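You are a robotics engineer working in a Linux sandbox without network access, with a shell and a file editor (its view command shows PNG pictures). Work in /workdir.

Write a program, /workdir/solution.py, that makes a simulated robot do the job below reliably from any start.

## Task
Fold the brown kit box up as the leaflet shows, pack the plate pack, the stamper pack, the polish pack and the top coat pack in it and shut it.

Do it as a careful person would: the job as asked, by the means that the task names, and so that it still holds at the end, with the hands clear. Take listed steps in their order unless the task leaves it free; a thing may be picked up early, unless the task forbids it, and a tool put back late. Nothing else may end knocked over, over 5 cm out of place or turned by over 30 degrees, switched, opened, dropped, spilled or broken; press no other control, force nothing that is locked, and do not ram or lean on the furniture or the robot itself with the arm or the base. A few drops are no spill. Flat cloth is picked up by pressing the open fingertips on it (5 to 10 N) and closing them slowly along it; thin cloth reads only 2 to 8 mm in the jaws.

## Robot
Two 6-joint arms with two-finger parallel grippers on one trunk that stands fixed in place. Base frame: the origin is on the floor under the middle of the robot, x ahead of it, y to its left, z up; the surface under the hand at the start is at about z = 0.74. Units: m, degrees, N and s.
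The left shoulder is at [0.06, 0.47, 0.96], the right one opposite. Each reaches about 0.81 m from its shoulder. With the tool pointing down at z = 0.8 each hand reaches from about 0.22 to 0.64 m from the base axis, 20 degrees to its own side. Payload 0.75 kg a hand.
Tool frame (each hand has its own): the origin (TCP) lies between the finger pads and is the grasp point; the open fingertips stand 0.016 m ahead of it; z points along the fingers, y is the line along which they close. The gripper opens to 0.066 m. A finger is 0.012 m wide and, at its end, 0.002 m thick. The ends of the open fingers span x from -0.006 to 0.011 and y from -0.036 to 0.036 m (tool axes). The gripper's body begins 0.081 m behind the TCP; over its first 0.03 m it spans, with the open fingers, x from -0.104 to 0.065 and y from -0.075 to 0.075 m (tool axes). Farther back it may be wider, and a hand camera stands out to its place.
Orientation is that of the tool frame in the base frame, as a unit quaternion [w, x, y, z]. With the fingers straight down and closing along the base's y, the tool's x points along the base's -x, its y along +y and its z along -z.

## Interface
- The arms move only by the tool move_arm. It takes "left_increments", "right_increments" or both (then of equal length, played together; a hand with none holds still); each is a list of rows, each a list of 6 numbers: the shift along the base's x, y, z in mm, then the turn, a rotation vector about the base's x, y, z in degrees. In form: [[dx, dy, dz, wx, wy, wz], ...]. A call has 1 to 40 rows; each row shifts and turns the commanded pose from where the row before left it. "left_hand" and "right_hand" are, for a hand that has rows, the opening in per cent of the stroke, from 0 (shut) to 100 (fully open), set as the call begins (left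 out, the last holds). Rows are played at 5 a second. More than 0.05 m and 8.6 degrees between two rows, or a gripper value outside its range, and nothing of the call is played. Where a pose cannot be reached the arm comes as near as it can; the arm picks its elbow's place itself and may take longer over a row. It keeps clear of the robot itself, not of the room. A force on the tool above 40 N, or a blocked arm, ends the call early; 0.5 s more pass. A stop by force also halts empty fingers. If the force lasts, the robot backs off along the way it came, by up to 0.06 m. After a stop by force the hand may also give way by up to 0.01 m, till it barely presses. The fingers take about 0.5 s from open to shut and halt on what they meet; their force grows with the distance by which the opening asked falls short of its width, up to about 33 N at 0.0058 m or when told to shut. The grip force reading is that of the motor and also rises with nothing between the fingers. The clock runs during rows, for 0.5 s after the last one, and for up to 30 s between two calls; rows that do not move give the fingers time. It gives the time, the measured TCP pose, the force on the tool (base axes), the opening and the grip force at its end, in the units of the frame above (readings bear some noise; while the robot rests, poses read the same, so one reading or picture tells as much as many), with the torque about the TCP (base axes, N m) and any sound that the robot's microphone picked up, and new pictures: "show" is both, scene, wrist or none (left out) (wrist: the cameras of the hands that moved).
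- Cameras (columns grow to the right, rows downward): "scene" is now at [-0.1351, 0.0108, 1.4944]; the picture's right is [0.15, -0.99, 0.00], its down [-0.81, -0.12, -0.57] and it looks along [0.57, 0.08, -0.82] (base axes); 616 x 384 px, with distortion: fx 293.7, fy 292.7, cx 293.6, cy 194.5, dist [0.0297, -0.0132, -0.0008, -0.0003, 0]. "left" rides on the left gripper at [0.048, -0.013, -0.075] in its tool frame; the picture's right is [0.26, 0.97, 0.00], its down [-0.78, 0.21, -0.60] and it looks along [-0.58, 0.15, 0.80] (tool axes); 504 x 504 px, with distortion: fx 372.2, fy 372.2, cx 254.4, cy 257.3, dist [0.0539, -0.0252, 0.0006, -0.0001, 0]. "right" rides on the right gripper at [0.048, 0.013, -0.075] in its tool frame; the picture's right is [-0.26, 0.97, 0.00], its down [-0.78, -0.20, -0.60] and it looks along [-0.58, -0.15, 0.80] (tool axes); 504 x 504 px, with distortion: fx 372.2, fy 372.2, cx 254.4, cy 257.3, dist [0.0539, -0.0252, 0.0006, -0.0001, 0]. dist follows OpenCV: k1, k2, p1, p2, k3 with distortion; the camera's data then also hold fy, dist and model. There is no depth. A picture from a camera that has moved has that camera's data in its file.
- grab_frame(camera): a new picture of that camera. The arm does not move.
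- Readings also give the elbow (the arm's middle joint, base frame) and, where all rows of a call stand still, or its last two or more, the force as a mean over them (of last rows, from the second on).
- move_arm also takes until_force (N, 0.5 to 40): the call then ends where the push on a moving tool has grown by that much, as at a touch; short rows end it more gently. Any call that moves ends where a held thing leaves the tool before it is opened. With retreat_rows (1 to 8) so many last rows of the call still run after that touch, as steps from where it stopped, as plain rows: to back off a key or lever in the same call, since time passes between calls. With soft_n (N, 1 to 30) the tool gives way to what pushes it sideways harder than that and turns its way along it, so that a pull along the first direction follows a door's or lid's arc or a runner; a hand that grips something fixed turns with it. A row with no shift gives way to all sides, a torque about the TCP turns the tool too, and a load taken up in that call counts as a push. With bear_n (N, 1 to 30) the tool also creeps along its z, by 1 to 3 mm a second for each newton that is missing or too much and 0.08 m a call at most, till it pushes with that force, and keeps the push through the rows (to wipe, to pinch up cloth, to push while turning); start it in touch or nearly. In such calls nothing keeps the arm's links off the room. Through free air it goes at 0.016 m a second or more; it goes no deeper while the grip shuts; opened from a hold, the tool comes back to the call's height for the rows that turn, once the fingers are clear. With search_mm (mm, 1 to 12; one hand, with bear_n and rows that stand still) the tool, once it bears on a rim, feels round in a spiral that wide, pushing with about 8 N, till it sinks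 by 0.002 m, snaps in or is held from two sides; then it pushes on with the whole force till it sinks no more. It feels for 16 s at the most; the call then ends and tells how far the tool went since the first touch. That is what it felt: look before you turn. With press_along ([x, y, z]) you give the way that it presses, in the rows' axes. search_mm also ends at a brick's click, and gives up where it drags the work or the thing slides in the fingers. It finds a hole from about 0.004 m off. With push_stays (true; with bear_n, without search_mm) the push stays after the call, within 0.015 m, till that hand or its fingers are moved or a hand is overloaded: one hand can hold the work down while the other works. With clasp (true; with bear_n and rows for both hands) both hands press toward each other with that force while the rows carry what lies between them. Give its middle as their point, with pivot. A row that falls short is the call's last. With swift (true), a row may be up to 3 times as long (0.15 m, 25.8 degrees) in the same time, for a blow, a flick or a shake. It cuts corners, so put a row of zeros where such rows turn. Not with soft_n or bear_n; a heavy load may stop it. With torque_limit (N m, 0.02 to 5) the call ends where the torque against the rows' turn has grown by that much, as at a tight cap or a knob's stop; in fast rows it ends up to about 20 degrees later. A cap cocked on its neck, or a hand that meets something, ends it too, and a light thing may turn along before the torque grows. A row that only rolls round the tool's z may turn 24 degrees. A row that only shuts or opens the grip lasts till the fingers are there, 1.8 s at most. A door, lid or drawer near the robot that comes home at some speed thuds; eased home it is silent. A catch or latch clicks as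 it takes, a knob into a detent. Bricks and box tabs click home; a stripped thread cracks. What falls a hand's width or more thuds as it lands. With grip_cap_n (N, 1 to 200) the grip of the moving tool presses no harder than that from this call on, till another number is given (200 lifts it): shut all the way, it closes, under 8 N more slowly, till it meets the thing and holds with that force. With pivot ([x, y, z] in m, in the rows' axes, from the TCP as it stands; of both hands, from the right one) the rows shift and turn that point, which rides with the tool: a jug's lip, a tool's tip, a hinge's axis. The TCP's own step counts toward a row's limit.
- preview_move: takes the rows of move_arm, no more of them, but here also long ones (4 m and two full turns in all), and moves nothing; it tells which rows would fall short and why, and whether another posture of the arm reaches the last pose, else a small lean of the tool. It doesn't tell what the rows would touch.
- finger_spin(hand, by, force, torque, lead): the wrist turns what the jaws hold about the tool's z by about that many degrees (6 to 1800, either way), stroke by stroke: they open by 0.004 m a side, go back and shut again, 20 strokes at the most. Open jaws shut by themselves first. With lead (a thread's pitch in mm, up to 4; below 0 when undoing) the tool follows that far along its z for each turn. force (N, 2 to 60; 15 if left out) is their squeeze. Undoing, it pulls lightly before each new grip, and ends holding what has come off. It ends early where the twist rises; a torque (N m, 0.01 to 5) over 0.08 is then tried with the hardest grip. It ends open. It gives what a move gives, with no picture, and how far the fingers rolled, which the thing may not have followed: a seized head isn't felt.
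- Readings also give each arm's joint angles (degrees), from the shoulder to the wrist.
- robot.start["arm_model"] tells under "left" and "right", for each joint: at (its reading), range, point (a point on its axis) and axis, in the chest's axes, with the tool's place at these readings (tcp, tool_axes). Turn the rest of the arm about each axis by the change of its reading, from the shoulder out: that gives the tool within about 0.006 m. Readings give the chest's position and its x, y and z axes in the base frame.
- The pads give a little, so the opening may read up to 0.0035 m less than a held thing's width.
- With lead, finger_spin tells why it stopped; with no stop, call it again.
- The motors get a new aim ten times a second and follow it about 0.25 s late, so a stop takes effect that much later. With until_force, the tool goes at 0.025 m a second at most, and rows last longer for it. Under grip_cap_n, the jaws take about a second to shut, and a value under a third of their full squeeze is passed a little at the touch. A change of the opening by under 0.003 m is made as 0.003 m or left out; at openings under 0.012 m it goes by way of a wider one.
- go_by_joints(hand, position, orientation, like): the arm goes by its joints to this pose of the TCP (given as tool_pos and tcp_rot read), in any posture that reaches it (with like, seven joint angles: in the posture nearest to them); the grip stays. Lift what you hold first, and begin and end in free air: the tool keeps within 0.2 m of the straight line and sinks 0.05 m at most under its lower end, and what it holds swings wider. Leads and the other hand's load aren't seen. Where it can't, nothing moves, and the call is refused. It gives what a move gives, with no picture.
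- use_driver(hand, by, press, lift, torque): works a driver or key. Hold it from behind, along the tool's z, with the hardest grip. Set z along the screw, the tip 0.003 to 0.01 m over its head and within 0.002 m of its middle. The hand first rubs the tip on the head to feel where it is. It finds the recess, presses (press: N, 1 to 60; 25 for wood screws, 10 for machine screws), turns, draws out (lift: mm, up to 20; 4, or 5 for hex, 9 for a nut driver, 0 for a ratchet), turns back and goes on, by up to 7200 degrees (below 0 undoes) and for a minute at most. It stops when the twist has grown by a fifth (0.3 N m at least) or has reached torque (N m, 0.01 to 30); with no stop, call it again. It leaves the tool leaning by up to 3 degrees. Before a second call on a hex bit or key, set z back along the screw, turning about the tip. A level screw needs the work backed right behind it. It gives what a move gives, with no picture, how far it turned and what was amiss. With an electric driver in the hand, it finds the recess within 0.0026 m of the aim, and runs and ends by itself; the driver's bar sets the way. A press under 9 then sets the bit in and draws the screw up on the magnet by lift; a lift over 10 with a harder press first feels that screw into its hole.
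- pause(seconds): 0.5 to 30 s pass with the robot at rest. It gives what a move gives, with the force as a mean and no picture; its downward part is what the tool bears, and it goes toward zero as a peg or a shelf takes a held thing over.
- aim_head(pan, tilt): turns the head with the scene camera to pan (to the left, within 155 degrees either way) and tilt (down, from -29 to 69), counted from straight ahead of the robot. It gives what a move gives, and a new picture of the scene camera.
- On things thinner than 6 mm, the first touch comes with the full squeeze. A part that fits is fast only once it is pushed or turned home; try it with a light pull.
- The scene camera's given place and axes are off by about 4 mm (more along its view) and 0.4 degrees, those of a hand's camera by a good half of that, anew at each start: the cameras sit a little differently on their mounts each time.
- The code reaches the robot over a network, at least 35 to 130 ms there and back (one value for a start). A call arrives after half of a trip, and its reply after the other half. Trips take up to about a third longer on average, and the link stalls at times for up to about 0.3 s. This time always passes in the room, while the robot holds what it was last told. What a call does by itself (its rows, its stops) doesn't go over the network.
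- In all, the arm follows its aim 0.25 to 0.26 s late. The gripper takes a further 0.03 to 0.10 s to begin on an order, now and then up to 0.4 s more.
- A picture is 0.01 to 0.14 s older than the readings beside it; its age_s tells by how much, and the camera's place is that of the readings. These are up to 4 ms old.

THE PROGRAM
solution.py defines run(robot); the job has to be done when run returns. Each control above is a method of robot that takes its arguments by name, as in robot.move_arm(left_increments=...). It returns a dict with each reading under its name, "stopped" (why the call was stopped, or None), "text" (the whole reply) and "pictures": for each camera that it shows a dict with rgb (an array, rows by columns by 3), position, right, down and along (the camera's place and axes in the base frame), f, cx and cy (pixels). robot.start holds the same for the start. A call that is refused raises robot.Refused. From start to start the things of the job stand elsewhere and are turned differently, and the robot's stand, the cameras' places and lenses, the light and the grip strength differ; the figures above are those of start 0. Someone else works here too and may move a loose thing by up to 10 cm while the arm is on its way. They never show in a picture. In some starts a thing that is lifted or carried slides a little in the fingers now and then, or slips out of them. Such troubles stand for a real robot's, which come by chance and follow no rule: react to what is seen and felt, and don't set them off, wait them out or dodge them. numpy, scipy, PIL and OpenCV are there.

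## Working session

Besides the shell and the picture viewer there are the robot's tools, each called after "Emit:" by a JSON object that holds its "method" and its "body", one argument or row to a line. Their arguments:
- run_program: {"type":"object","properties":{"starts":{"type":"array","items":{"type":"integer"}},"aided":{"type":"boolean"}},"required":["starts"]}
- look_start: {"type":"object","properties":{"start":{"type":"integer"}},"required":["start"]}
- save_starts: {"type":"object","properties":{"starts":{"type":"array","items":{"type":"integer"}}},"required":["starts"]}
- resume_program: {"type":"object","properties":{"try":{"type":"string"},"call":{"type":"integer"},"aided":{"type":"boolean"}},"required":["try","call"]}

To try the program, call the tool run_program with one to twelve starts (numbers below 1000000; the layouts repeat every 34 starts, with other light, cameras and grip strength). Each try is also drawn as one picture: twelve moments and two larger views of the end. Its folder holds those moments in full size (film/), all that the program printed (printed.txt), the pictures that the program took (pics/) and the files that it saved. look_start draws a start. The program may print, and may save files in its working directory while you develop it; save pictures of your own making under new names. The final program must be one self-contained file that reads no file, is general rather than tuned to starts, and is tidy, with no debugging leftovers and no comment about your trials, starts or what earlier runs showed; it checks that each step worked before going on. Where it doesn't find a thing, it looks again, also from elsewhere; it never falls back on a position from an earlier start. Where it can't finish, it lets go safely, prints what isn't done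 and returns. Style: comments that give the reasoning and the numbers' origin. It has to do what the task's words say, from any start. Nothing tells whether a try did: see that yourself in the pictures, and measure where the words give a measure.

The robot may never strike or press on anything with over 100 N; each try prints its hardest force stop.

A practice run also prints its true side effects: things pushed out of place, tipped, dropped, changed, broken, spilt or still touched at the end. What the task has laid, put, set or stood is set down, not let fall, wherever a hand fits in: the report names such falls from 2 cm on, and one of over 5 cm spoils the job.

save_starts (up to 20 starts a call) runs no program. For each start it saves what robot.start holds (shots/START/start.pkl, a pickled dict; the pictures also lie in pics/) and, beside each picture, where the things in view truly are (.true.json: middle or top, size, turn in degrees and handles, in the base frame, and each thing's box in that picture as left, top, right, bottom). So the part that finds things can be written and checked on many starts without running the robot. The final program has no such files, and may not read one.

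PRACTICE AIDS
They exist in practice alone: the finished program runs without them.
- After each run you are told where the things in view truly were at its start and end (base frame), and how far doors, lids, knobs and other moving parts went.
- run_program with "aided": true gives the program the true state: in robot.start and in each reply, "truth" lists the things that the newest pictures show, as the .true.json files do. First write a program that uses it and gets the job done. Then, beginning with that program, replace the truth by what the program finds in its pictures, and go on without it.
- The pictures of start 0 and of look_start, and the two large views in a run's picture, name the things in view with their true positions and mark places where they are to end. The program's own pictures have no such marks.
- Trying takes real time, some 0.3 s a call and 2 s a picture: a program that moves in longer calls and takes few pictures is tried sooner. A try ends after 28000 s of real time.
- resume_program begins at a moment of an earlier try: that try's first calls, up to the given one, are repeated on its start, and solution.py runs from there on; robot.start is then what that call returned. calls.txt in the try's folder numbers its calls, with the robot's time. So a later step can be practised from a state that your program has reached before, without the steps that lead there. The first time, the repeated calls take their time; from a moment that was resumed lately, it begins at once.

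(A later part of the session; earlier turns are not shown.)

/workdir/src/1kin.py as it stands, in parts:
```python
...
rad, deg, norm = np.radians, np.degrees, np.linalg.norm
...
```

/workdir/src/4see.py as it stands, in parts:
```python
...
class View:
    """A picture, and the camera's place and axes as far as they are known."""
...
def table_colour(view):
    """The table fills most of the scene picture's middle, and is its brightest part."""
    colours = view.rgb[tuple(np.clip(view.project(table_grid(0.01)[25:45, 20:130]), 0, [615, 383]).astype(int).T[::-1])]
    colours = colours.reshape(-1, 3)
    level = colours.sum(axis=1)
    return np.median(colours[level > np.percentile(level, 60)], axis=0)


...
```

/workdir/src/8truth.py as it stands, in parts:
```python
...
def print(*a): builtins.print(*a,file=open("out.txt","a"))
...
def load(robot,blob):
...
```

```bash
cd /workdir && cat src/5hand.py
```

```text
# ---------------------------------------------------------------- handling the blank
DOWN = frame(-Z, -U)
HOLD = 26       # N on the blank, which the table then holds with a fifth of that


def leaning(toward, lean, aside=np.zeros(3), slant=0):
    """Fingers down, their tips leading by `lean` degrees one way and `slant` another."""
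    along = toward * np.sin(rad(lean)) - Z * np.cos(rad(lean))
    return along * np.cos(rad(slant)) + aside * np.sin(rad(slant))


def reaching(hand, *places):
    """Axes that lean outward just enough to reach these places, the camera toward the arm."""
    away = [(place - shoulder(hand.side)) * [1, 1, 0] for place in places]
    heading = unit(sum(map(unit, away)))
    lean = np.arcsin(np.clip((max(map(norm, away)) - 0.5) / 0.216, 0, 0.7))
    return frame(leaning(heading, deg(lean)), -heading)


class Work:
    """Looking at the box and the basic ways of touching it."""

    def __init__(self, robot):
        self.rig = Rig(robot)
        self.park(*self.rig.hands.values())
        picture = self.rig.picture('scene')
        view = View(picture)
        self.white = table_colour(view)
        score, x, y, yaw = search(view, self.white, Box(0.4, 0, 0, 1), rad(np.arange(0, 360, 4)))
        if score < 0.55:
            raise Stuck('the flat box is not in sight')
        self.box = Box(x, y, (yaw + np.pi / 2) % np.pi - np.pi / 2, 1 if np.cos(yaw) > 0 else -1)
        self.survey = Survey(self.rig, self.box)
        self.survey.see('scene', picture, reach=6)
        names = ('left', 'right') if self.box.mirror < 0 else ('right', 'left')
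        self.F, self.L = (self.rig.hands[name] for name in names)

    def park(self, *hands):
        self.rig.swing({hand: (np.array([0.3, 0.42 * hand.side, 0.95]), DOWN) for hand in hands},
                       opening={hand: STROKE for hand in hands})

    def calibrate(self):
        """Views of the blank from three sides tell each arm's offsets."""
        for hand in (self.F, self.L):
            for x, y, z, heading, lean in ((0.33, 0.22, 0.92, 25, 10), (0.4, 0.2, 0.88, 85, 0),
                                           (0.47, 0.14, 0.87, 140, 10)):
                axes = turn(Z * -hand.side * rad(heading)) @ turn(V * rad(lean)) @ DOWN
                self.rig.swing({hand: (np.array([x, y * hand.side, z]), axes)}, rest=2)
                self.look(hand, reach=60)
            self.park(hand)

    def find_table_edge(self):
        view = self.survey.view('scene', self.rig.picture('scene'))[0]
        grid = table_grid(0.004)[:, 75:300]
        table = sample(cardness(view, self.white), view.project(grid)) < -0.5
        # The edge runs along y; things on it only hide the table, so most columns tell it.
        runs = cv2.erode(table.astype(np.uint8), np.ones((5, 1)), anchor=(0, 0))
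        self.edge = np.percentile(grid[runs.argmax(axis=0), 0, 0][runs.any(axis=0)], 30)

    def look(self, hand=None, creases=None, reach=14, skip=()):
        camera = hand.name if hand else 'scene'
        return self.survey.see(camera, self.rig.picture(camera), creases, reach if hand else min(reach, 6), skip)

    def measure(self, name, angles, hand=None):
        """A crease's angle: the one of those given whose outline best matches the picture, refined."""
        camera = hand.name if hand else 'scene'
        picture = self.rig.picture(camera)
        view = self.survey.view(camera, picture)[0]
        moving = [other for other in PANELS if hangs_on(other, name)]
        pixels = np.mgrid[2:view.level.shape[1]:2 + 3 * bool(hand), 2:view.level.shape[0]:2 + 3 * bool(hand)]
        pixels = pixels.reshape(2, -1).T.astype(float)
        rays, seen = view.rays(pixels), sample(cardness(view, self.white), pixels)
        to_crease = self.box.world(self.box.on(name, np.r_[PANELS[name][1], 0])) - view.place
        keep = (seen != 0) & (norm(np.cross(rays, to_crease), axis=1) < 0.3 * norm(rays, axis=1))
        rays, seen = rays[keep], seen[keep]
        keep = np.isinf(meets(self.box, view.place, rays, [other for other in PANELS if other not in moving]))
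        scores = []
        for self.box.angle[name] in angles:
            scores.append(seen[keep] @ np.isfinite(meets(self.box, view.place, rays[keep], moving)))
        self.box.angle[name] = float(angles[int(np.argmax(scores))])
        self.survey.see(camera, picture, {name: 4.0}, 14 if hand else 6)
        note(self, 'measured ' + name)  #D
        return self.box.angle[name]

    def tip(self, hand):
        return self.box.local(hand.pose()[0])

    def use(self, hand, gap=0.0, toward=None, axes=None):
        """Give paths for the middle of the fingertips, or for the finger on one side."""
        hand.spot = FINGERTIP
        if toward is not None:
            hand.spot = FINGERTIP + V * np.sign(axes[:, 1] @ self.box.axes @ toward) * (gap / 2 + 0.001)

    def approach(self, hand, pose, gap, height=130):
        here, axes = hand.pose(hand.goal)
        z = TABLE + height / 1000
        if here[2] < z - 0.005:
            self.rig.move({hand: [(np.r_[here[:2], z], axes)]}, speed=0.15, rest=0)
        self.rig.swing({hand: (np.r_[pose[0][:2], max(z, pose[0][2])], pose[1])}, opening={hand: gap})
        self.rig.settle(hand, pose, speed=0.15)

    def land(self, hand, pose, height):
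        """Lower the fingertip on something so many mm thick, which also tells the arm's height."""
        corner = 5 * abs(pose[1][2, 0])
        for depth in (4, 7, 10, 13):
            self.rig.move({hand: [(np.r_[pose[0][:2], TABLE + (height + corner - depth) / 1000], pose[1])]},
                          speed=0.03, free=False)
            if hand.pose()[0][2] - hand.pose(hand.goal)[0][2] > 0.0025:
                if abs(off := self.tip(hand)[2] - height - corner) > 2.5: print('    landed', hand.name, round(off, 1))  #D
                self.survey.touched(hand, height)
                return self.tip(hand)[2]
        raise Stuck('the %s hand found nothing to rest on' % hand.name)

    def press(self, hand, place, axes, force, thick=CARD):
        """Hold the card down with both open fingers, so that it cannot turn under them."""
        self.use(hand)
        self.approach(hand, (place + 0.015 * Z, axes), STROKE)
        self.land(hand, (place, axes), max(thick, (place[2] - TABLE) * 1000))
        self.rig.play({hand: [hand.goal] * 3}, free=False, push={hand: -force * Z})

    def brace(self, hand, force):
        self.rig.play({hand: [hand.goal]}, free=False, rest=0, push={hand: self.box.axes @ force + Z * hand.push[2]})

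    def lift(self, *hands, height=130):
        poses = {hand: hand.pose(hand.goal) for hand in hands}
        self.rig.move({hand: [(place + 0.012 * Z, axes)] for hand, (place, axes) in poses.items()},
                      speed=0.04, free=False, rest=0)
        self.rig.move({hand: [(np.r_[place[:2], TABLE + height / 1000], axes)]
                       for hand, (place, axes) in poses.items()}, speed=0.15)

    def slide(self, hands, x, y, yaw):
        """Slide the box under the fingers that press on it; the table holds with a fifth of their force."""
        box, goal = self.box, np.array([x, y, yaw])
        pressing = {hand: -8 * Z for hand in hands}
        for _ in range(3):
            start, paths, push = np.array([box.x, box.y, box.yaw]), {}, {}
            if norm((goal - start) * [1, 1, 0.2]) < 0.01:
                break
            for hand in hands:
                place, axes = hand.pose(hand.goal)
                paths[hand] = [(Box(*way, box.mirror).world(box.local(place)), turn(Z * (way[2] - box.yaw)) @ axes)
                               for way in np.linspace(start, goal, 5)[1:]]
                push[hand] = pressing[hand] + 2.5 * unit(paths[hand][-1][0] - place + 1e-6)
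            self.rig.move(paths, speed=0.06, spin=20, free=False, push=push, rest=2)
            self.rig.play({hand: [hand.goal] for hand in hands}, free=False, rest=0, push=pressing)
            box.x, box.y, box.yaw = goal
            self.find_box()

    def find_box(self):
        picture = self.rig.picture('scene')
        view, box = self.survey.view('scene', picture)[0], self.box
        score, x, y, yaw = search(view, self.white, box, box.yaw + rad(np.arange(-30, 31, 3)))
        box.x, box.y, box.yaw = x, y, yaw
        self.survey.loosen(6, 3)
        self.survey.see('scene', picture, reach=6)
        note(self, 'found %.2f' % score)  #D

    def drag(self, x, y, yaw):
        goal = Box(x, y, yaw, self.box.mirror)
        for hand, point in ((self.F, (0, -120, 0)), (self.L, (0, 220, 0))):
            place = self.box.world(point)
            self.press(hand, place, reaching(hand, place, goal.world(point)), 7)
        self.slide((self.F, self.L), x, y, yaw)
        self.lift(self.F, self.L)

    def hold(self, hand, point, axes=None, to=None, force=HOLD):
        """Pin the box at a point, after sliding it to a place: x, and y toward the front hand."""
        place = self.box.world(point)
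        self.press(hand, place, reaching(hand, place) if axes is None else axes, 8)
        if to is not None:
            self.slide((hand,), to[0], to[1] * self.F.side, 0)
        self.rig.play({hand: [hand.goal]}, free=False, push={hand: -force * Z})

    def edge_poses(self, edge, inward, aside, slant, camera_side):
        """Poses by depth past an edge, height and lean, with the jaws opening across the edge."""
        def at(depth, z, lean):
            along = leaning(inward, lean, aside, slant)
            x = np.cross(inward * np.cos(rad(lean)) + Z * np.sin(rad(lean)), along)
            return self.box.pose(np.r_[edge, 0] + inward * depth + Z * z, along, x * np.sign(x @ camera_side))
        return at

    def pry(self, hand, at, inward, force, width, top):
        """Lift a flat panel's edge to the height `top` with the pad of the finger that stands outside it.

        Friction alone lifts it the first 2 mm, and the crease keeps about half of that.
        On a second pass the slanted pad gets under the edge and carries it up.
        """
        rig, way = self.rig, self.box.axes @ inward

        def depth():
            return (hand.pose()[0] - at(0, 0, 8)[0]) @ way * 1000

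        def raise_edge(edge, lean, height, unstuck=-np.inf):
            """Gives the heights ordered last and as the tip left the table, its depth then, and whether the edge still stops it."""
            rig.settle(hand, at(edge - 5, 6, lean), within=0.004, speed=0.03)
            floor = self.land(hand, at(edge - 5, 0, lean), 0)
            z = leaving = floor - 2.4
            met = now = depth()
            for _ in range(20):
                rig.move({hand: [at(edge, z, lean)]}, speed=0.015, free=False, rest=0, push={hand: way * force})
                note_pry(self, hand, at, inward)  #D
                # As the table lets go of the tip, the push slides it in. It is raised only once it has stopped.
                sliding, now = depth() > now + 0.8, depth()
                hand.give_way(waist=sliding)
                risen = self.tip(hand)[2] - floor
                leaving, met = z if risen < 0.6 else leaving, now if risen < 1.2 else met
                stopped = now < min(met + 3, 8)
                if not stopped or (risen > height and not sliding):
                    break
                if not sliding:
                    # The joints' friction holds the tip down for some mm more; meanwhile the blank creeps.
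                    z = max(z + (0.8 if risen > 0.3 else 1.2), unstuck - 1 if now > edge - 1 else z)
            note_pry(self, hand, at, inward, True)  #D
            return z, leaving, met, stopped

        edge = -0.5
        for _ in range(3):
            z, leaving, met, stopped = raise_edge(edge, 6, 1.9)
            if stopped:
                break
            edge = max(met, -2) if met < 7 else edge - 4
        else:
            return False
        # Sinking while it lets go, the pad would wipe the edge flat again.
        rig.move({hand: [at(edge, z + 1.5, 6)]}, speed=0.003, free=False, push={hand: -0.5 * way})
        edge = met
        z, _, met, stopped = raise_edge(edge, 11, 0.3, leaving)
        if not stopped:
            return False
        # Friction creeps, so this lift is made in one go.
        ups = np.linspace(0, top, round(top / 6.3) + 1)[1:]
        ins = width - np.sqrt(width ** 2 - ups ** 2)
        rig.move({hand: [at(edge + step, z + up, np.interp(up, [6, 19, 38], [17, 20, 23])) for step, up in zip(ins, ups)]},
                 speed=0.03, free=False, push={hand: hand.push})
        note_pry(self, hand, at, inward, True)  #D
        return depth() < met + ins[-1] + 14
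```

```bash
cd /workdir && cat src/6fold.py src/7pack.py src/8truth.py src/9a.py src/9b.py src/9d.py
```

```text
class Job(Work):
    def side(self, end):
        box, rig, name = self.box, self.rig, end + ' side'
        # The front hand works on the far half of the box and the lid hand on the near half,
        # the holder nearly in line with the push, so that the blank doesn't turn.
        if end == 'far':
            sign, hand, holder = 1, self.F, self.L
            self.hold(holder, (-75, 15, 0))
        else:
            sign, hand, holder = -1, self.L, self.F
            self.hold(holder, (28, -60, 0), box.pose(Z, leaning(V, 28), -V)[1], (max(0.45, self.edge + 0.18), 0.1))
        at = self.edge_poses((sign * 143.2, sign * -20), -sign * U, sign * V, 25, -sign * V)

        def arc(angle):
            c, s = np.cos(rad(angle)), np.sin(rad(angle))
            return at(52.2 - 36 * c - 2 * s, 36 * s - 2 * c, np.interp(angle, [25, 155], [22, 35]))

        tag(name); self.moving = [n for n in PANELS if hangs_on(n, name)]
        self.use(hand, STROKE, sign * U, at(0, 0, 8)[1])
        for attempt in range(5):
            self.approach(hand, at(-8, 50, 8), STROKE)
            self.survey.loosen(3, 1.5)
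            self.look(hand, reach=20)
            self.brace(holder, sign * 2 * U)
            if not self.pry(hand, at, -sign * U):
                continue
            rig.move({hand: [arc(angle) for angle in np.linspace(25, 155, 8)]}, speed=0.08, free=False)
            rig.wait(9)
            peek(self, 'held')
            rig.move({hand: [arc(angle) for angle in np.linspace(155, 60, 6)]}, speed=0.1, free=False)
            self.brace(holder, 0 * U)
            self.lift(hand)
            self.survey.loosen(4, 2)
            self.look(hand, reach=28, skip=[other for other in PANELS if hangs_on(other, name)])
            if self.measure(name, np.arange(0, 110, 5), hand) > 60:
                break
        self.moving = []
        self.lift(holder)

    def ear(self, hand, end, wall, most=160, hold=9, slot=0.005, lean=10):
        """Swing an ear round in the slot between the fingers, which also keeps the side upright."""
        box, rig, name = self.box, self.rig, '%s %s ear' % (end, wall)
        across, out = U * (1 if end == 'far' else -1), V * (1 if wall == 'back' else -1)

        def at(angle):
            along = out * np.cos(rad(angle)) - across * np.sin(rad(angle))
            # Which way the camera faces is set by the range of the wrist's roll.
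            return box.pose(across * (93 if wall == 'front' else 91) + out * 92.1 + along * 46 + 32 * Z, leaning(-out, lean), along * across[0])

        tag(name); self.moving = [name, end + ' side']
        self.use(hand)
        self.approach(hand, at(0), 0.03, height=85)
        rig.move({hand: [at(0)]}, free=False, opening={hand: slot}, rest=2)
        rig.move({hand: [at(angle) for angle in np.linspace(0, 90, 7)]}, speed=0.05, free=False)
        rig.move({hand: [at(angle) for angle in np.linspace(90, most, 6)]}, speed=0.05, free=False)
        rig.wait(hold)
        peek(self, 'held')
        rig.move({hand: [at(angle) for angle in np.linspace(most, 0.55 * most, 6)]}, speed=0.06, free=False)
        rig.move({hand: [at(0.55 * most)]}, free=False, opening={hand: 0.03}, rest=1)
        self.lift(hand, height=85)
        box.angle[name] = 0.53 * most
        peek(self, 'ear')

    def front_wall(self):
        F, rig, box = self.F, self.rig, self.box
        at = self.edge_poses((0, -201), V, U, 10, -U)
        tag('front'); self.moving = ['front', 'top', 'inner']
        self.use(F, STROKE, -V, at(0, 0, 8)[1])
        for attempt in range(5):
            self.approach(F, at(-8, 50, 8), STROKE, height=90)
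            self.survey.loosen(3, 1.5)
            self.look(F, reach=20)
            if self.pry(F, at, V):
                break
        rig.picture('scene'); note(self, 'pried')
        save(self, 'pried')

    def crease_top(self):
        F, rig, box = self.F, self.rig, self.box
        at = self.edge_poses((0, -148), V, U, 10, -U)

        def go(*points, **options):
            rig.move({F: [at(*point) for point in points]}, speed=0.04, free=False, **options)
            rig.picture('scene'); note(self, 'at %s tip %s' % (np.array(points[-1]), self.tip(F)[1:]))

        def arc(angle, radius, lean):
            return round(-radius * np.cos(rad(angle))), round(5 + radius * np.sin(rad(angle))), lean

        go((-48, 22, 35), (-42, 18, 40))
        go((-45, 16, 5), (-38, 25, 3), (-27, 36, 3), (-14, 43, 5), push={F: box.axes @ V * 2})
        go(arc(97, 38, 10))
        rig.wait(5)
        go(arc(70, 36, 15), arc(48, 36, 35))
        save(self, 'creased')

    def inner_wall(self):
        """The leading finger folds the wall over; the trailing one backs it, and they pinch the tabs home."""
        F, rig, box = self.F, self.rig, self.box
        at = self.edge_poses((0, -94.6), V, U, 0, -U)
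        tag('inner'); self.moving = ['front', 'top', 'inner']

        def go(*points, **options):
            rig.move({F: [at(*point) for point in points]}, speed=0.04, free=False, **options)
            rig.picture('scene'); note(self, 'at %s tip %s' % (np.array(points[-1]), self.tip(F)[1:]))

        def arc(angle, radius, lean):
            c, s = np.cos(rad(angle)), np.sin(rad(angle))
            return round(-radius * c - 2 * s), round(radius * s - 2 * c), lean

        def on_inner(front, top, gap):
            """The fingertips halfway down the inner wall, along it."""
            crease, slope = arc(front, 53, 0), rad(front + top)
            return crease[0] - 27 * np.cos(slope), crease[1] + 27 * np.sin(slope) + 2, 90 - front - top

        self.use(F)
        go(on_inner(0, 52, 0))
        go(on_inner(0, 52, 0), opening={F: 0}, rest=4, grip_cap_n=8)
        go(*[on_inner(front, 50, 0) for front in (15, 30, 45, 60)], rest=5)
        go(on_inner(45, 48, 0), on_inner(30, 48, 0))
        go(on_inner(30, 48, 0), opening={F: STROKE}, rest=2, grip_cap_n=200)
        self.use(F, STROKE, -V, at(0, 0, 0)[1])
        ahead = {F: box.axes @ V * 1.0}
        go((-75, 35, 35), (-62, 14, 50), arc(24, 43, 58))
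        go(arc(45, 43, 65), arc(68, 43, 67), push=ahead)
        go(arc(82, 42, 66), push=ahead)
        save(self, 'raised')

    def close_top(self):
        F, rig, box = self.F, self.rig, self.box
        at = self.edge_poses((0, -94.6), V, U, 0, -U)
        self.use(F)

        def step(angle, force):
            radius = np.interp(angle, [45, 65, 90, 120], [46, 40, 35, 33])
            behind = np.array([-0.75, np.interp(angle, [90, 120, 150, 160], [40, 33, 24, 22])])
            across = np.array([radius * np.sin(rad(angle)) + 4 * (angle > 100), 53 + radius * np.cos(rad(angle))]) - behind
            pose = at(*(behind + across / 2), deg(np.arctan2(across[1], across[0])))
            rig.move({F: [pose]}, speed=0.04, free=False, opening={F: norm(across) / 1000}, push={F: box.axes @ V * force})
            off = self.tip(F) - box.local(pose[0])
            rig.picture('scene'); note(self, 'to %d f%.1f off %s %.1f' % (angle, force, off[1:], F.gap * 1000 - norm(across)))
            return off[1]

        step(32, 0.8)
        stop = step(32, 1.6) - 1.8
        force = 0.9
        for angle, ease in ((32, 0), (45, 0.1), (55, 0.4), (65, 0.3), (77, 0), (90, 0), (102, 0), (115, 0), (130, 0), (145, 0), (160, 0)):
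            force -= ease
            for _ in range(3):
                miss = step(angle, force) - stop
                force = np.clip(force - miss / 4, -2, 3)
                if abs(miss) < 0.8 or angle > 110:
                    break
        save(self, 'folded')

    def seat_tabs(self):
        """Pinched, the tabs stand over their slots; the fingers then wipe them down till both click."""
        F, rig = self.F, self.rig
        at = self.edge_poses((0, -94.6), V, U, 0, -U)
        rig.move({F: [at(8, 8, 0)]}, speed=0.02, free=False, opening={F: 0.022})
        rig.clicks = 0
        for height, grip in ((8, 22), (17, 14), (17, 14), (12, 30)):
            if F.gap < 0.008:
                rig.play({F: [F.goal]}, free=False, opening={F: 0.012}, rest=2)
            rig.move({F: [at(2.3, height, 0)]}, speed=0.03, free=False)
            rig.play({F: [F.goal]}, free=False, opening={F: 0}, rest=7, grip_cap_n=grip)
            peek(self, 'pinched %.1f %s' % (F.gap * 1000, self.tip(F)))
            rig.play({F: [F.goal] * 3}, free=False, push={F: -22 * Z}, opening={F: 0}, rest=3, grip_cap_n=12)
            peek(self, 'wiped %.1f %s' % (F.gap * 1000, self.tip(F)))
            rig.play({F: [F.goal]}, free=False)
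            if rig.clicks >= 2:
                break
        rig.play({F: [F.goal]}, free=False, opening={F: 0.03}, rest=2, grip_cap_n=200)
        self.lift(F)
        for name in ('front', 'top', 'inner', 'far side', 'near side', 'far front ear', 'near front ear'):
            self.box.angle[name] = 89.5
        return rig.clicks >= 2

    def back_ears(self):
        F, L, box = self.F, self.L, self.box
        self.rig.play({L: [L.goal]}, free=False, rest=0, push={L: -8 * Z})
        self.slide((L,), max(0.4, self.edge + 0.08), 0.02 * F.side, 0)
        self.lift(L)
        self.park(L)
        self.hold_wall(20)
        for end in ('far', 'near'):
            self.ear(L, end, 'back')
        self.lift(F)

    def hold_wall(self, lean):
        """Hold the tray by its front wall's top. Pressed hard or drawn outward there, it would tip."""
        self.hold(self.F, (0, -91, 53.6), self.box.pose(Z, leaning(V, lean), V)[1], force=13)
        self.brace(self.F, 1.2 * V)

    def hold_floor(self, to=None):
        self.hold(self.F, (0, -35, 0), self.box.pose(Z, leaning(V, 10), V)[1], to)

    def prying(self, hand, holder, at, out, width=52, top=19):
        """Try to pry an edge up, a little differently each time; yields whenever it seems to have come."""
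        self.use(hand, STROKE, out, at(0, 0, 8)[1])
        for force in (2.3, 2.3, 2.8, 1.9, 2.5, 3.2, 2.1, 2.8, 2.3, 1.7):
            self.approach(hand, at(-8, 50, 8), STROKE, height=100)
            self.survey.loosen(3, 1.5)
            self.look(hand, reach=20)
            self.brace(holder, 2 * out)
            if self.pry(hand, at, -out, force, width, top):
                yield
            self.brace(holder, 0 * out)
        raise Stuck('an edge of the blank would not come up')

    def fold_over(self, name, holder, hand, edge, aside, slant, camera_side, most, least):
        """Pry a flat panel up, and hold it so far over that it springs back to about upright."""
        box, rig = self.box, self.rig
        crease, out = np.r_[PANELS[name][1], 0], PANELS[name][2]
        width = (np.r_[edge, 0] - crease) @ out
        at = self.edge_poses(edge, -out, aside, slant, camera_side)

        def arc(angle):
            c, s, radius = np.cos(rad(angle)), np.sin(rad(angle)), width * np.interp(angle, [50, 80], [0.82, 0.69])
            return at(width - radius * c - 2 * s, radius * s - 2 * c, np.interp(angle, [25, 155], [22, 35]))

        tag(name); self.moving = [n for n in PANELS if hangs_on(n, name)]  #D
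        for _ in self.prying(hand, holder, at, out, width, 0.72 * width):
            rig.move({hand: [arc(angle) for angle in np.linspace(58, most, 7)]}, speed=0.07, free=False)
            rig.wait(9)
            peek(self, 'held')  #D
            rig.move({hand: [arc(angle) for angle in np.linspace(most, 60, 6)]}, speed=0.1, free=False)
            self.brace(holder, 0 * U)
            self.lift(hand)
            self.survey.loosen(4, 2)
            self.look(hand, reach=28, skip=[other for other in PANELS if hangs_on(other, name)])
            if self.measure(name, np.arange(0, 120, 5), hand) > least:
                break
            box.angle[name] = 0
        self.moving = []  #D

    def scoop(self, end, angle):
        """The lower finger under the lid, whose end lies so many mm from the back wall's crease.

        Pushed at its very end, the heavy lid would bend at its own crease. So the fingers
        turn flatter than the lid and reach under it, and the back wall's crease gives first.
        """
        inside = np.interp(angle, [4, 9, 14, 19, 26], [3, 8, 18, 40, 62])
        lean = np.interp(angle, [4, 9, 14, 19, 26, 98], [22, 38, 56, 72, 72, 0])
        at = self.edge_poses((0, 94.6), -V, U, np.interp(angle, [26, 70], [0, 20]), -U)
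        return at(-(end - inside) * np.cos(rad(angle)), (end - inside) * np.sin(rad(angle)), lean)

    def raise_lid(self, edge):
        """Lift the lid and the back wall to half their height, by the end that lies at v = `edge`."""
        F, L, rig, end = self.F, self.L, self.rig, edge - 94.6
        for _ in self.prying(L, F, self.edge_poses((0, edge), -V, U, 0, -U), V):
            # The edge lies on the very end of the pad, so the push stays on till the finger is well under it.
            rig.move({L: [self.scoop(end, angle) for angle in (9, 14)]}, speed=0.04, spin=20, free=False, push={L: 0.7 * L.push})
            peek(self, 'pried')  #D
            self.brace(F, 0 * V)
            rig.move({L: [self.scoop(end, angle) for angle in (19, 26, 35, 45)]}, speed=0.07, free=False)
            if self.measure('back', np.arange(0, 70, 5)) > 25:
                return
            self.box.angle['back'] = 0

    def back_wall(self):
        """Stand the back wall up against the ears, then lay the lid down again, where the table backs it."""
        F, L, box, rig = self.F, self.L, self.box, self.rig
        tag('back'); self.moving = [n for n in PANELS if hangs_on(n, 'back')]  #D
        self.hold_floor()
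        self.raise_lid(373)
        rig.move({L: [self.scoop(278.4, angle) for angle in (56, 67, 78, 89, 98)]}, speed=0.1, free=False)
        peek(self, 'up')  #D
        rig.move({L: [self.scoop(278.4, angle) for angle in (85, 70, 55, 40, 26)] + [self.scoop(360, 26)]}, speed=0.12, free=False)
        peek(self, 'down')  #D
        self.use(L)
        axes = box.pose(Z, leaning(-V, 20), -V)[1]
        way = [(box.world((0, 94.6 + 210 * np.cos(rad(angle)), 210 * np.sin(rad(angle)))), axes) for angle in (65, 50, 35, 20, 12, 5)]
        self.approach(L, way[0], STROKE, height=290)
        peek(self, 'above')  #D
        rig.move({L: way[1:]}, speed=0.1, free=False)
        self.land(L, (box.world((0, 304.6, 0)), axes), CARD)
        rig.play({L: [L.goal] * 3}, free=False, push={L: -8 * Z})
        box.angle['back'] = 0
        peek(self, 'flat')  #D
        self.slide((F, L), max(0.43, self.edge + 0.16), 0.18 * F.side, 0)
        rig.play({L: [L.goal]}, free=False, push={L: -HOLD * Z})
        self.lift(F)
        peek(self, 'tray free')  #D

    def wings_and_flap(self):
        F, L, box = self.F, self.L, self.box
        self.fold_over('near wing', L, F, (-130, 215), V, 15, -V, 165, 60)
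        tag('swap')  #D
        self.lift(L)
        self.park(L)
        peek(self, 'free')  #D
        self.hold(F, (-15, 180, 0), box.pose(Z, leaning(V, 15), V)[1], (max(0.37, self.edge + 0.08), 0.13))
        self.fold_over('far wing', F, L, (130, 270), -V, 25, V, 165, 60)
        self.fold_over('flap', F, L, (0, 373), U, 0, -U, 165, 55)
        self.lift(F)

    def back_up(self):
        """Plant both fingertips on the table at the foot of the front wall, as a stop for the box."""
        F, box, rig = self.F, self.box, self.rig
        place, axes = box.pose((0, -106, 0), leaning(V, 24), V)
        self.press(F, place, axes, 3, 0)
        rig.move({F: [(F.pose(F.goal)[0] + box.axes @ V * 0.007, axes)]}, speed=0.02, free=False, push={F: F.push})
        rig.play({F: [F.goal]}, free=False, push={F: -HOLD * Z})

    def shut1(self):
        F, L, box, rig = self.F, self.L, self.box, self.rig
        tag('shut'); self.moving = list(PANELS)  #D
        self.hold_floor((max(0.36, self.edge + 0.085), 0.0)); self.lift(F)
        self.back_up()
        self.raise_lid(329.5)

    def shut2(self):
        F, L, box, rig = self.F, self.L, self.box, self.rig
        for part in ((56, 67, 78, 89, 98),):
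            rig.move({L: [self.scoop(234, angle) for angle in part]}, speed=0.07, free=False)
            peek(self, 'up %d' % part[-1])  #D

    def shut3(self):
        F, L, box, rig = self.F, self.L, self.box, self.rig

        def on_lid(back, lid, t, lean):
            at = self.edge_poses((0, 94.6), -V, U, np.interp(lean, [0, 40], [20, 0]), -U)
            point = box.on('lid', (0, 146.7 + t, -1), {'back': back, 'lid': lid})
            return at(94.6 - point[1], point[2], lean)

        rig.move({L: [on_lid(84, 18, 160, 0), on_lid(84, 20, 160, 45)]}, speed=0.06, free=False)
        peek(self, 'turned')  #D
        rig.play({L: [L.goal]}, free=False, opening={L: 0}, rest=3)
        self.use(L)
        for step in ((84, 22, 160, 45), (86, 28, 70, 40), (86, 40, 70, 35), (86, 52, 70, 30), (85, 64, 70, 25), (85, 72, 70, 20)):
            rig.move({L: [on_lid(*step)]}, speed=0.05, free=False)
            peek(self, 'at %s' % (step,))  #D
        save(self, 'seventy')  #D
        for step in ((85, 78, 70, 20), (85, 84, 70, 20), (85, 92, 70, 20), (88, 94, 70, 20), (92, 92, 70, 20)):
            rig.move({L: [on_lid(*step)]}, speed=0.03, free=False)
            peek(self, 'at %s' % (step,))  #D
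        self.lift(L)
        peek(self, 'let go')  #D
        rig.wait(10)
        peek(self, 'later')  #D

import pickle, builtins, time
np.set_printoptions(precision=1,suppress=True,linewidth=200)
def print(*a): builtins.print(*a,file=open("out.txt","a"))
TRUE={}
def log_reply(rig,r):
    pickle.dump([(n,h.q,h.order,h.goal,h.heading,h.push,r[n+'_contact_force'],r[n+'_wrist_torque'],h.hanging(h.q)-h.sag) for n,h in rig.hands.items()],open('joints.pkl','ab'))
    builtins.print(rig.calls,round(r['clock'],1),*[f"{n[0]} {(h.pose()[0]*1000).round(1)} g{((h.pose(h.goal)[0]-h.pose()[0])*1000).round(1)} p{h.push.round(1)} f{felt(h).round(1)} F{r[n+'_contact_force']} gap{h.gap*1000:.1f} {r[n+'_finger_force']}" for n,h in rig.hands.items()],file=open('trace.txt','a'))
    for l in r['text'].split('\n'):
        if l and not l.startswith(('clock','left_','right_','chest','head pan','left joints allow','right joints allow')): print('   ',rig.calls,l[:160])
    log_truth(r)
def log_truth(r):
    if r.get('truth'): TRUE.update({t['name'].replace('brown kit box ',''):t for t in r['truth']}); TRUE['seen']={t['name'].replace('brown kit box ','') for t in r['truth']}
def tname(box,n):
    a,b=('right','left') if box.mirror>0 else ('left','right')
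    return {'front':'front wall','top':'wall top','inner':'inner wall','back':'back wall','flap':'lid flap'}.get(n,n.replace('far',a).replace('near',b).replace('wing','lid wing'))
def true_angle(box,n): return TRUE.get(tname(box,n),{}).get('now',0)
def short(n): return ''.join(w[0] for w in n.split()) if ' ' in n else n
def log_fit(s,camera,fit):
    if fit.count<30 or fit.strain>4.5: print('   ',s.rig.calls,'fit',camera,fit.count,round(fit.share,2),'strain',round(fit.strain,1))
LAST={}
def note(job,tag):
    box=job.box; b=TRUE.get('brown kit box'); o=''
    if b: o=f"{b['centre'][0]*1000:.0f} {b['centre'][1]*1000:.0f} {(b['yaw']+90)%180-90:.0f}"+(f" t{b['tilt']}" if b['tilt'] else '')
    print(job.rig.calls,f"{job.rig.reply['clock']:.0f}s",tag,' '.join(f"{short(n)}={a:.0f}"+(f"/{true_angle(box,n):.0f}" if b and abs(a-true_angle(box,n))>.5 else '')+('' if tname(box,n) in TRUE.get('seen',()) or not b else '?') for n,a in box.angle.items() if max(abs(a-LAST.get(n,(0,0))[0]),abs(true_angle(box,n)-LAST.get(n,(0,0))[1]))>(.7 if n=='front' else 1.5) and not LAST.update({n:(a,true_angle(box,n))})),*([] if LAST.get('o')==(o:=f'| {box.x*1000:.0f} {box.y*1000:.0f} {deg(box.yaw):.0f} / '+o) else [o])); LAST['o']=o
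def save(job,tag):
    job.rig.wait(.5); note(job,'SAVE '+tag); r=job.rig.robot; rep=job.rig.reply; job.rig.robot=job.rig.reply=None
    def plain(o):
        if isinstance(o,Hand): return ('H',o.name)
        return o
    d=dict(job={k:v for k,v in job.__dict__.items() if k not in('rig','box','survey','F','L')},box=job.box.__dict__,calls=job.rig.calls,hands={n:h.__dict__ for n,h in job.rig.hands.items()},survey={k:v for k,v in job.survey.__dict__.items() if k not in('rig','box')},true=TRUE)
    pickle.dump(d,open(tag+'.pkl','wb')); job.rig.robot,job.rig.reply=r,rep
def load(robot,blob):
    import base64,zlib
    d=pickle.loads(zlib.decompress(base64.b64decode(blob))); job=Job.__new__(Job); job.__dict__.update(d['job']); TRUE.update(d['true'])
    job.rig=Rig(robot); job.rig.reply=robot.start; job.rig.calls=d['calls']; job.box=Box(0,0,0,1); job.box.__dict__.update(d['box'])
    for n,h in d['hands'].items(): job.rig.hands[n].__dict__.update(h)
    job.survey=Survey(job.rig,job.box); job.survey.__dict__.update(d['survey'])
    job.F,job.L=(job.rig.hands[n] for n in (('left','right') if job.box.mirror<0 else ('right','left')))
    return job

PRY=[]
def note_pry(job,hand,at,inward,end=False):
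    t=(hand.pose()[0]-at(0,0,8)[0])*1000@job.box.axes; f=felt(hand)@job.box.axes; a=np.cross(Z,inward)
    PRY.append(f'{t@inward:.1f},{t[2]:.1f}')
    if end: print('   pry',' '.join(PRY[:-1] or PRY)); PRY.clear()
def tag(t): pass

def felt(h):
    J=jacobian(h.side,h.q+h.offset,h.spot)[3:,3:5].T
    return np.linalg.lstsq(J,(STIFFNESS*(h.order+h.hanging(h.q)-h.q))[3:5],rcond=None)[0]
def peek(job,t): job.rig.picture('scene'); note(job,t)
def run(robot):
    job=Job(robot); rig=job.rig; F,L=job.F,job.L; box=job.box
    note(job,'start'); job.calibrate(); job.find_table_edge(); note(job,f'edge {job.edge:.3f}')
    job.drag(max(.37,job.edge+.08),.10*F.side,0); job.park(F); save(job,'dragged')
    job.side('far'); job.park(L)
    job.side('near'); job.park(F,L); job.find_box()
    job.hold(L,(0,70,0),box.pose(Z,leaning(-V,28),V)[1],max(.42,job.edge+.12))
    save(job,'sides')
    job.ear(F,'far','front'); job.ear(F,'near','front',.018); save(job,'ears')
    job.front_wall()
def run(robot):
    job=load(robot,BLOB); rig=job.rig; F,L=job.F,job.L; box=job.box
    job.shut1(); save(job,'lifted'); job.shut2(); save(job,'up'); job.shut3()
def trial(self,hand,at,inward,name,l1,h1,l2,f2,l3):
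        rig, way = self.rig, self.box.axes @ inward
        def depth(): return (hand.pose()[0] - at(0, 0, 8)[0]) @ way * 1000
        def st(t):
            rig.picture(hand.name); return f' {t}:{depth():.1f} z{self.tip(hand)[2]:.1f} f{felt(hand)@way:.1f} A{true_angle(self.box,name)}'
        def meet(lean, force):
            rig.settle(hand, at(-6, 8, lean), within=0.004, speed=0.03)
            floor = self.land(hand, at(-6, 0, lean), 0)
            low = self.box.local(hand.pose(hand.goal)[0])[2]
            rig.move({hand: [at(0, low, lean)]}, speed=0.004, free=False, push={hand: way * 3}, ramp=9)
            for _ in range(2):
                hand.give_way()
                rig.play({hand: [hand.goal]}, free=False, rest=0, push={hand: way * force})
            return floor,low
        floor,low = meet(l1, 2); o=f'{l1},{h1},{l2},{f2},{l3}'
        for z in range(-2, 16):
            hand.give_way()
            rig.move({hand: [at(0, floor + z, l1)]}, free=False, rest=0, push={hand: hand.push})
            if self.tip(hand)[2] > floor + h1: break
        o+=st('up')
        rig.move({hand: [at(0, floor + z+1, l1)]}, speed=0.002, free=False, push={hand:-2*way}); o+=st('off')
        floor,low = meet(l2, f2); o+=st('meet')
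        if l3!=l2:
            rig.move({hand: [at(0, low, l3)]}, spin=15, free=False, push={hand: hand.push}); hand.give_way(); rig.play({hand: [hand.goal]}, free=False, rest=0, push={hand: way * f2}); o+=st('roll')
        rig.wait(3); o+=st('wait')
        rig.move({hand: [at(z * z / 104, floor + z, l3 + z * 0.3) for z in (0, 6, 13)]}, speed=0.03, free=False, push={hand: hand.push})
        print(o+st('top'))
def run(robot):
    job=load(robot,BLOB); rig=job.rig; F,L=job.F,job.L; box=job.box
    sign, hand, holder = 1, F, L
    [setattr(h,'sag',h.sag*0) for h in (F,L)]; job.hold(holder, (-75, 15, 0), None, .375); save(job,'held')
    for slant,*var in ((25,8,1.8,15,2.5,15),(25,8,1.8,8,2.5,22),(25,8,1.8,8,2.5,8),(25,8,1.8,22,2.5,22),(25,8,3,8,4,22),(25,8,3,15,4,15),(25,4,1.8,4,2.5,20)):
        at = job.edge_poses((sign * 143.2, -20), -U, sign * V, slant, -sign * V)
        job.use(hand, STROKE, sign * U, at(0, 0, 8)[1])
        job.approach(hand, at(-8, 50, 8), STROKE, height=50); job.survey.loosen(3, 1.5); job.look(hand, reach=20); job.brace(holder, sign * 2 * U)
        trial(job,hand,at,-U,'far side',*var)
        rig.move({hand: [at(-10, 15, 15)]}, speed=.15, free=False)
        rig.move({hand: [at(-10, 25, 8),at(8,25,8),at(8,-2,8),at(8,25,8)]}, speed=.1, free=False)
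```

```bash
cd /workdir && cat lib.py sh.py dry.py | head -150; python3 -c "
import json
for t in json.load(open('shots/2/pics/000_scene.true.json'))['things']:
    if 'pack' in t['name'] or 'leaf' in t['name'] or t['name']=='brown kit box': print(t)
"; ls runs | tail -5; df -h /workdir | tail -1
```

```text
import pickle,json,glob,time,sys,os
exec(''.join(open('/workdir/src/'+f).read() for f in ('1kin.py','2mot.py','3box.py','4see.py')))
np.set_printoptions(precision=1,suppress=True,linewidth=200)
def draw(view,box,scale=1):
    im=cv2.resize(np.clip(view.rgb[...,::-1],0,255).astype(np.uint8),None,fx=scale,fy=scale); pts,n=silhouette(box,view)
    px=view.project(box.world(np.vstack([box.on(k,f) for k,f in pts.items()]))); d,ok=card_edges(view,px,n,3)
    for p,o in zip(px,ok): cv2.circle(im,tuple(((p+.5)*scale).astype(int)),1,(0,255,0) if o else (0,0,255),-1)
    return im
def sheet(ims,cols,f='v/a.png',size=None):
    if size: ims=[cv2.resize(i,size,interpolation=cv2.INTER_AREA) for i in ims]
    ims=ims+[ims[0]*0]*(-len(ims)%cols); cv2.imwrite('/workdir/'+f,np.vstack([np.hstack(ims[i:i+cols]) for i in range(0,len(ims),cols)]))
def rd(f):
    o=[]; f=open(f,'rb')
    while True:
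        try: o.append(pickle.load(f))
        except EOFError: return o
# python3 sh.py run cam i0 i1 [x0 y0 x1 y1] : sheet of pictures (indices among that camera's pictures)
import sys,glob,cv2,numpy as np,os
d=glob.glob('runs/'+sys.argv[1]+'*')[0]; fs=sorted(glob.glob(d+'/pics/*_'+sys.argv[2]+'.png')); print(len(fs),[os.path.basename(f)[:3] for f in fs][:60])
sel=[fs[int(i)] for i in sys.argv[3].split(',')] if ',' in sys.argv[3] else fs[slice(*[int(v) if v else None for v in sys.argv[3].split(':')])]
c=list(map(int,sys.argv[4:8])) or ([130,40,490,280] if sys.argv[2]=='scene' else [0,0,504,504]); ims=[]
for f in sel:
    im=cv2.imread(f)[c[1]:c[3],c[0]:c[2]]; im=cv2.resize(im,(400,int(400*im.shape[0]/im.shape[1])),interpolation=cv2.INTER_CUBIC); cv2.putText(im,os.path.basename(f)[:3],(3,14),0,.5,(0,255,255)); ims.append(im)
if len(ims)>9: ims=[cv2.resize(i,None,fx=.6,fy=.6,interpolation=cv2.INTER_AREA) for i in ims]
cols=min(5 if len(ims)>9 else 3,len(ims)); ims+=[ims[0]*0]*(-len(ims)%cols); cv2.imwrite('v/a.png',np.vstack([np.hstack(ims[i:i+cols]) for i in range(0,len(ims),cols)]))
"""Kinematic dry run: reach and clearances.  from dry import *; job=make(edge,mirror); ...; report()"""
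import pickle,sys
from scipy.spatial import cKDTree
exec(''.join(open('/workdir/src/'+f).read() for f in ('1kin.py','2mot.py','3box.py','4see.py','5hand.py','6fold.py','7pack.py')))
np.set_printoptions(precision=3,suppress=True,linewidth=200)
def note(*a): pass
def save(*a): pass
TRUE={}
def peek(*a): pass
def note_pry(*a): pass
def log_reply(*a): pass
def true_angle(*a): return 0
def blk(x,y,z,s=12):
    g=np.stack(np.meshgrid(*[np.linspace(a,b,max(2,int((b-a)/s)+1)) for a,b in (x,y,z)]),-1).reshape(-1,3); return g
BODY=np.vstack([blk((-45,25),(-78,78),(-108,-75)),blk((-104,-45),(-40,40),(-140,-80)),blk((40,65),(-28,28),(-95,-60)),blk((-30,30),(-30,30),(-210,-108),20)])
def fingers(g):
    o=[]
    for d in np.arange(0,92,5.):
        k=min(d,66)/66
        for s in(1,-1):
            for x in np.linspace(-2.5-32*k,7.5+17*k,4):
                for y in (g/2+.07*d,g/2+2+.42*min(d,70)): o.append((x,s*y,16-d))
    return np.array(o)
def cloud(h,q,g):
    p,R,pts,_=chain(h.side,q); f=fingers(g*1000)
    arm=np.vstack([np.linspace(pts[0],pts[2],12),np.linspace(pts[2],pts[3],12)])
    return p+f/1000@R.T, p+BODY/1000@R.T, arm
LOG={}; TAG=['']
def low(k,v):
    d=LOG.setdefault(TAG[0],{}); d[k]=min(d.get(k,1e9),v)
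def tag(t): TAG[0]=t
def check(job):
    c={h:cloud(h,h.q,h.gap) for h in job.rig.hands.values()}; a,b=c.values()
    A,B=np.vstack(a[:2]),np.vstack(b[:2]); tA,tB=cKDTree(A),cKDTree(B)
    low('hands',1000*min(tA.query(B)[0].min(),tA.query(b[2])[0].min()-.033,tB.query(a[2])[0].min()-.033,cKDTree(a[2]).query(b[2])[0].min()-.066))
    for h,(f,body,arm) in c.items():
        n='F' if h is job.F else 'L'; P=np.vstack([f,body])
        low('table',1000*(min(body[:,2].min(),arm[:,2].min()-.033)-TABLE))
        d=np.maximum(P[:,0]-.15,P[:,2]-.89); low('deck',1000*d.min())
        s=(np.abs(P[:,1]-.1)<.35)&(P[:,2]<TABLE+.22)
        if s.any(): low('leaflet',1000*(job.edge+.42+.25*(P[s,2]-TABLE)-P[s,0]).min())
        low('J'+n,deg(min((h.q-LOWEST).min(),(HIGHEST-h.q).min())))
        Q=job.box.local(P)
        for name,ang in job.box.angle.items():
            m,sh=job.box.placing(name)
            if abs(m[2,2])>.99 and sh[2]<5 or name in job.moving: continue
            q=(Q-sh)@m; e=np.maximum((q[:,:2]@HULLS[name][:,:2].T+HULLS[name][:,2]).max(1),0); dd=np.hypot(e,q[:,2]).min()
            if dd<12: low(n+':'+name,dd)
class Dry(Job):
    moving=()
    def look(s,*a,**k): return True
    def find_box(s,*a,**k): pass
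    def land(s,hand,pose,height,*a,**k): s.rig.move({hand:[(np.r_[pose[0][:2],TABLE+height/1000],pose[1])]}); return height
    def measure(s,name,angles,*a,**k): s.box.angle[name]=s.rest.get(name,s.rest.get(name.split()[-1],0)); return s.box.angle[name]
class DryRig(Rig):
    def play(s,tracks,push=None,opening=None,**k):
        for h,g in (opening or {}).items(): h.gap=g
        for i in range(len(next(iter(tracks.values())))):
            for h,t in tracks.items():
                if np.abs(t[i]-h.q).max()>rad(25): print('JUMP',TAG[0],h.name,deg(t[i]-h.q))
                h.q=h.goal=h.order=t[i]; h.push=np.array((push or {}).get(h,np.zeros(3)),float)
            check(s.job)
    def wait(s,t): pass
    def picture(s,c): return None
class R0: start=pickle.load(open('/workdir/shots/15/start.pkl','rb'))
def make(edge=.25,mirror=-1,x=.42,y=.1,**angles):
    j=Dry.__new__(Dry); j.rig=DryRig(R0); j.rig.job=j; j.rig.reply=R0.start; j.edge=edge; j.box=Box(x,y*-mirror,0,mirror); j.survey=Survey(j.rig,j.box)
    j.F,j.L=(j.rig.hands[n] for n in (('left','right') if mirror<0 else ('right','left')))
    for h in j.rig.hands.values(): h.sag=h.sag*0; h.felt=(lambda h=h: h.push)
    j.rest={'side':82,'ear':75}; j.box.angle.update({k.replace('_',' '):v for k,v in angles.items()}); j.park(j.F,j.L); LOG.clear(); return j
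def report():
    lim={'hands':40,'table':20,'deck':25,'leaflet':40,'JF':4,'JL':4}
    print(' | '.join(t+': '+o for t,d in LOG.items() if (o:=' '.join(f'{k}={v:.0f}' for k,v in d.items() if v<lim.get(k,99)))))
    LOG.clear()
{'name': 'brown kit box', 'centre': [0.48, 0.026, 0.741], 'size': [0.182, 0.189, 0.002], 'yaw': 162.0, 'tilt': 0, 'foot_top_z': [0.74, 0.742], 'box': [266, 126, 335, 180]}
{'name': 'plate pack', 'centre': [0.418, -0.348, 0.751], 'size': [0.125, 0.055, 0.018], 'yaw': -13.0, 'tilt': 3, 'foot_top_z': [0.74, 0.762], 'box': [404, 153, 427, 190]}
{'name': 'stamper pack', 'centre': [0.548, -0.433, 0.753], 'size': [0.06, 0.032, 0.026], 'yaw': 16.0, 'tilt': 0, 'foot_top_z': [0.74, 0.766], 'box': [427, 132, 446, 151]}
{'name': 'polish pack', 'centre': [0.439, 0.443, 0.753], 'size': [0.07, 0.028, 0.026], 'yaw': -129.0, 'tilt': 0, 'foot_top_z': [0.74, 0.766], 'box': [167, 142, 189, 162]}
{'name': 'top coat pack', 'centre': [0.525, 0.33, 0.753], 'size': [0.07, 0.028, 0.026], 'yaw': 140.0, 'tilt': 0, 'foot_top_z': [0.74, 0.766], 'box': [205, 125, 227, 144]}
057_start16
058_start16
059_start16
060_start16
061_start16
/dev/vda        252G  2.8G   79G   4% /
```

```bash
cd /workdir && python3 -c "
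import cv2,numpy as np
a=cv2.imread('shots/2/pics/000_scene.png'); b=cv2.imread('shots/7/pics/000_scene.png')
l=cv2.resize(cv2.imread('shots/2/pics/000_left.png'),(384,384)); r=cv2.resize(cv2.imread('shots/7/pics/000_right.png'),(384,384))
cv2.imwrite('v/a.png',np.vstack([np.hstack([a,l]),np.hstack([b,r])]))"
```

```text
(no output)
```

View /workdir/v/a.png

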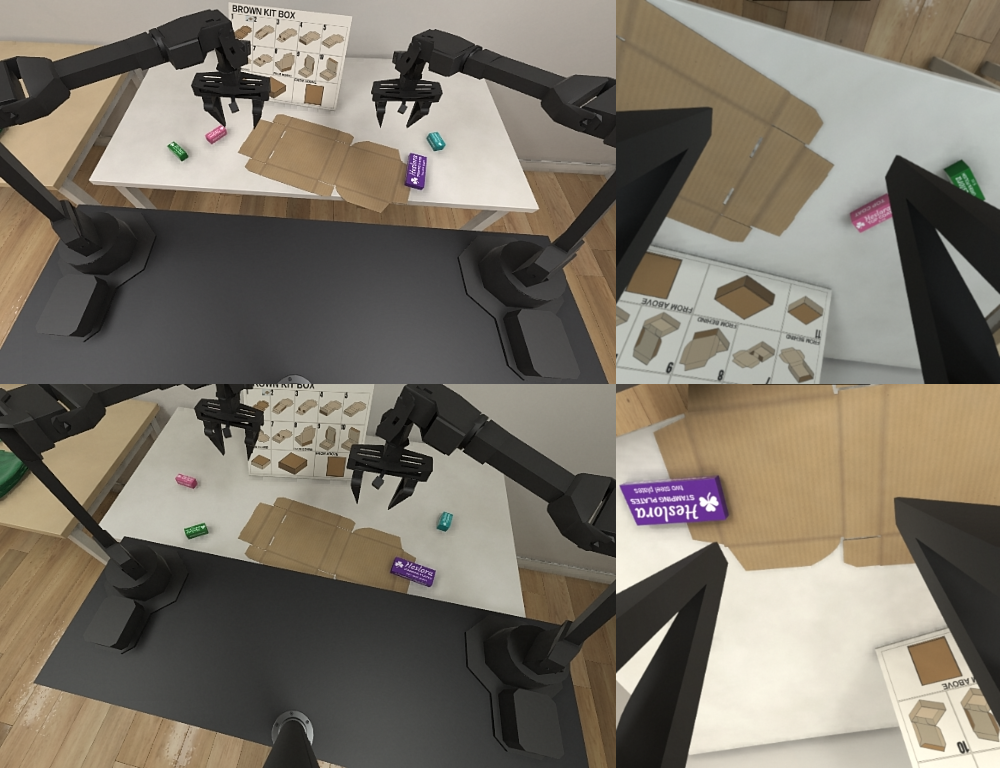

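```bash
cd /workdir && cat > t6.py <<'E'
from lib import *
R={}
for s in range(34):
    st=pickle.load(open(f'shots/{s}/start.pkl','rb')); sv=View(st['pictures']['scene']); white=table_colour(sv)
    for cam in ('scene','left','right'):
        v=View(st['pictures'][cam]); T=json.load(open(f'shots/{s}/pics/000_{cam}.true.json'))['things']
        if cam=='scene': w=white
        else:
            c=v.rgb.reshape(-1,3); k=(c.sum(1)>np.percentile(c.sum(1),75)); w=np.median(c[k],0)
            R.setdefault('cast',[]).append(np.log(w/white)-np.log(w/white).mean())
            w=white
        t=np.log(v.rgb/w); a=t[...,0]-t[...,1]; b=(t[...,0]+t[...,1])/2-t[...,2]; b=b*1.1547
        for th in T:
            if 'pack' in th['name']:
                l,tp,r,bt=th['box']; A,B=a[tp:bt,l:r].ravel(),b[tp:bt,l:r].ravel(); S=np.hypot(A,B); H=deg(np.arctan2(B,A))%360
                k=(S>.45)&((H>110)|(H<20))&(v.level[tp:bt,l:r].ravel()>.12*w.mean())
                if k.sum()>30:
                    h0={'pl':280,'st':190,'po':150,'to':330}[th['name'][:2]]; hh=(H[k]-h0+180)%360-180+h0
                    R.setdefault((th['name'],cam=='scene'),[]).append([*np.percentile(hh,[10,50,90]),np.median(S[k]),np.median(v.level[tp:bt,l:r].ravel()[k])/w.mean(),k.mean()])
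np.set_printoptions(precision=2)
for k,v in R.items(): print(k,len(v),np.min(v,0),np.max(v,0))
E
python3 t6.py
```

```text
Traceback (most recent call last):
  File "/workdir/t6.py", line 15, in <module>
    l,tp,r,bt=th['box']; A,B=a[tp:bt,l:r].ravel(),b[tp:bt,l:r].ravel(); S=np.hypot(A,B); H=deg(np.arctan2(B,A))%360
              ~~^^^^^^^
KeyError: 'box'
```

```bash
cd /workdir && sed -i "s/if 'pack' in th\['name'\]:/if 'pack' in th['name'] and 'box' in th:/" t6.py && python3 t6.py
```

```text
('plate pack', True) 34 [298.36 300.32 302.83   0.57   0.49   0.27] [306.25 307.55 309.86   0.74   0.58   0.66]
('stamper pack', True) 34 [207.48 211.48 212.7    0.62   0.45   0.37] [212.51 213.36 214.32   0.85   0.65   0.74]
('polish pack', True) 33 [131.54 157.79 163.18   0.53   0.4    0.23] [164.39 166.64 170.22   0.66   0.53   0.55]
('top coat pack', True) 34 [356.19 357.51 360.04   0.49   0.51   0.09] [362.1  365.74 370.02   0.59   0.74   0.43]
cast 68 [-0.07 -0.02 -0.08] [0.1  0.03 0.05]
('polish pack', False) 27 [141.39 151.48 155.03   0.57   0.25   0.18] [167.46 172.16 177.43   1.07   0.44   0.59]
('top coat pack', False) 30 [347.86 350.66 351.58   0.5    0.46   0.13] [365.69 369.78 374.11   0.78   0.83   0.54]
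('plate pack', False) 14 [289.48 297.35 301.76   0.54   0.3    0.01] [306.33 307.77 312.93   1.06   0.58   0.54]
('stamper pack', False) 18 [207.41 209.01 209.6    0.72   0.39   0.32] [213.91 215.71 219.23   1.16   0.64   0.71]
```

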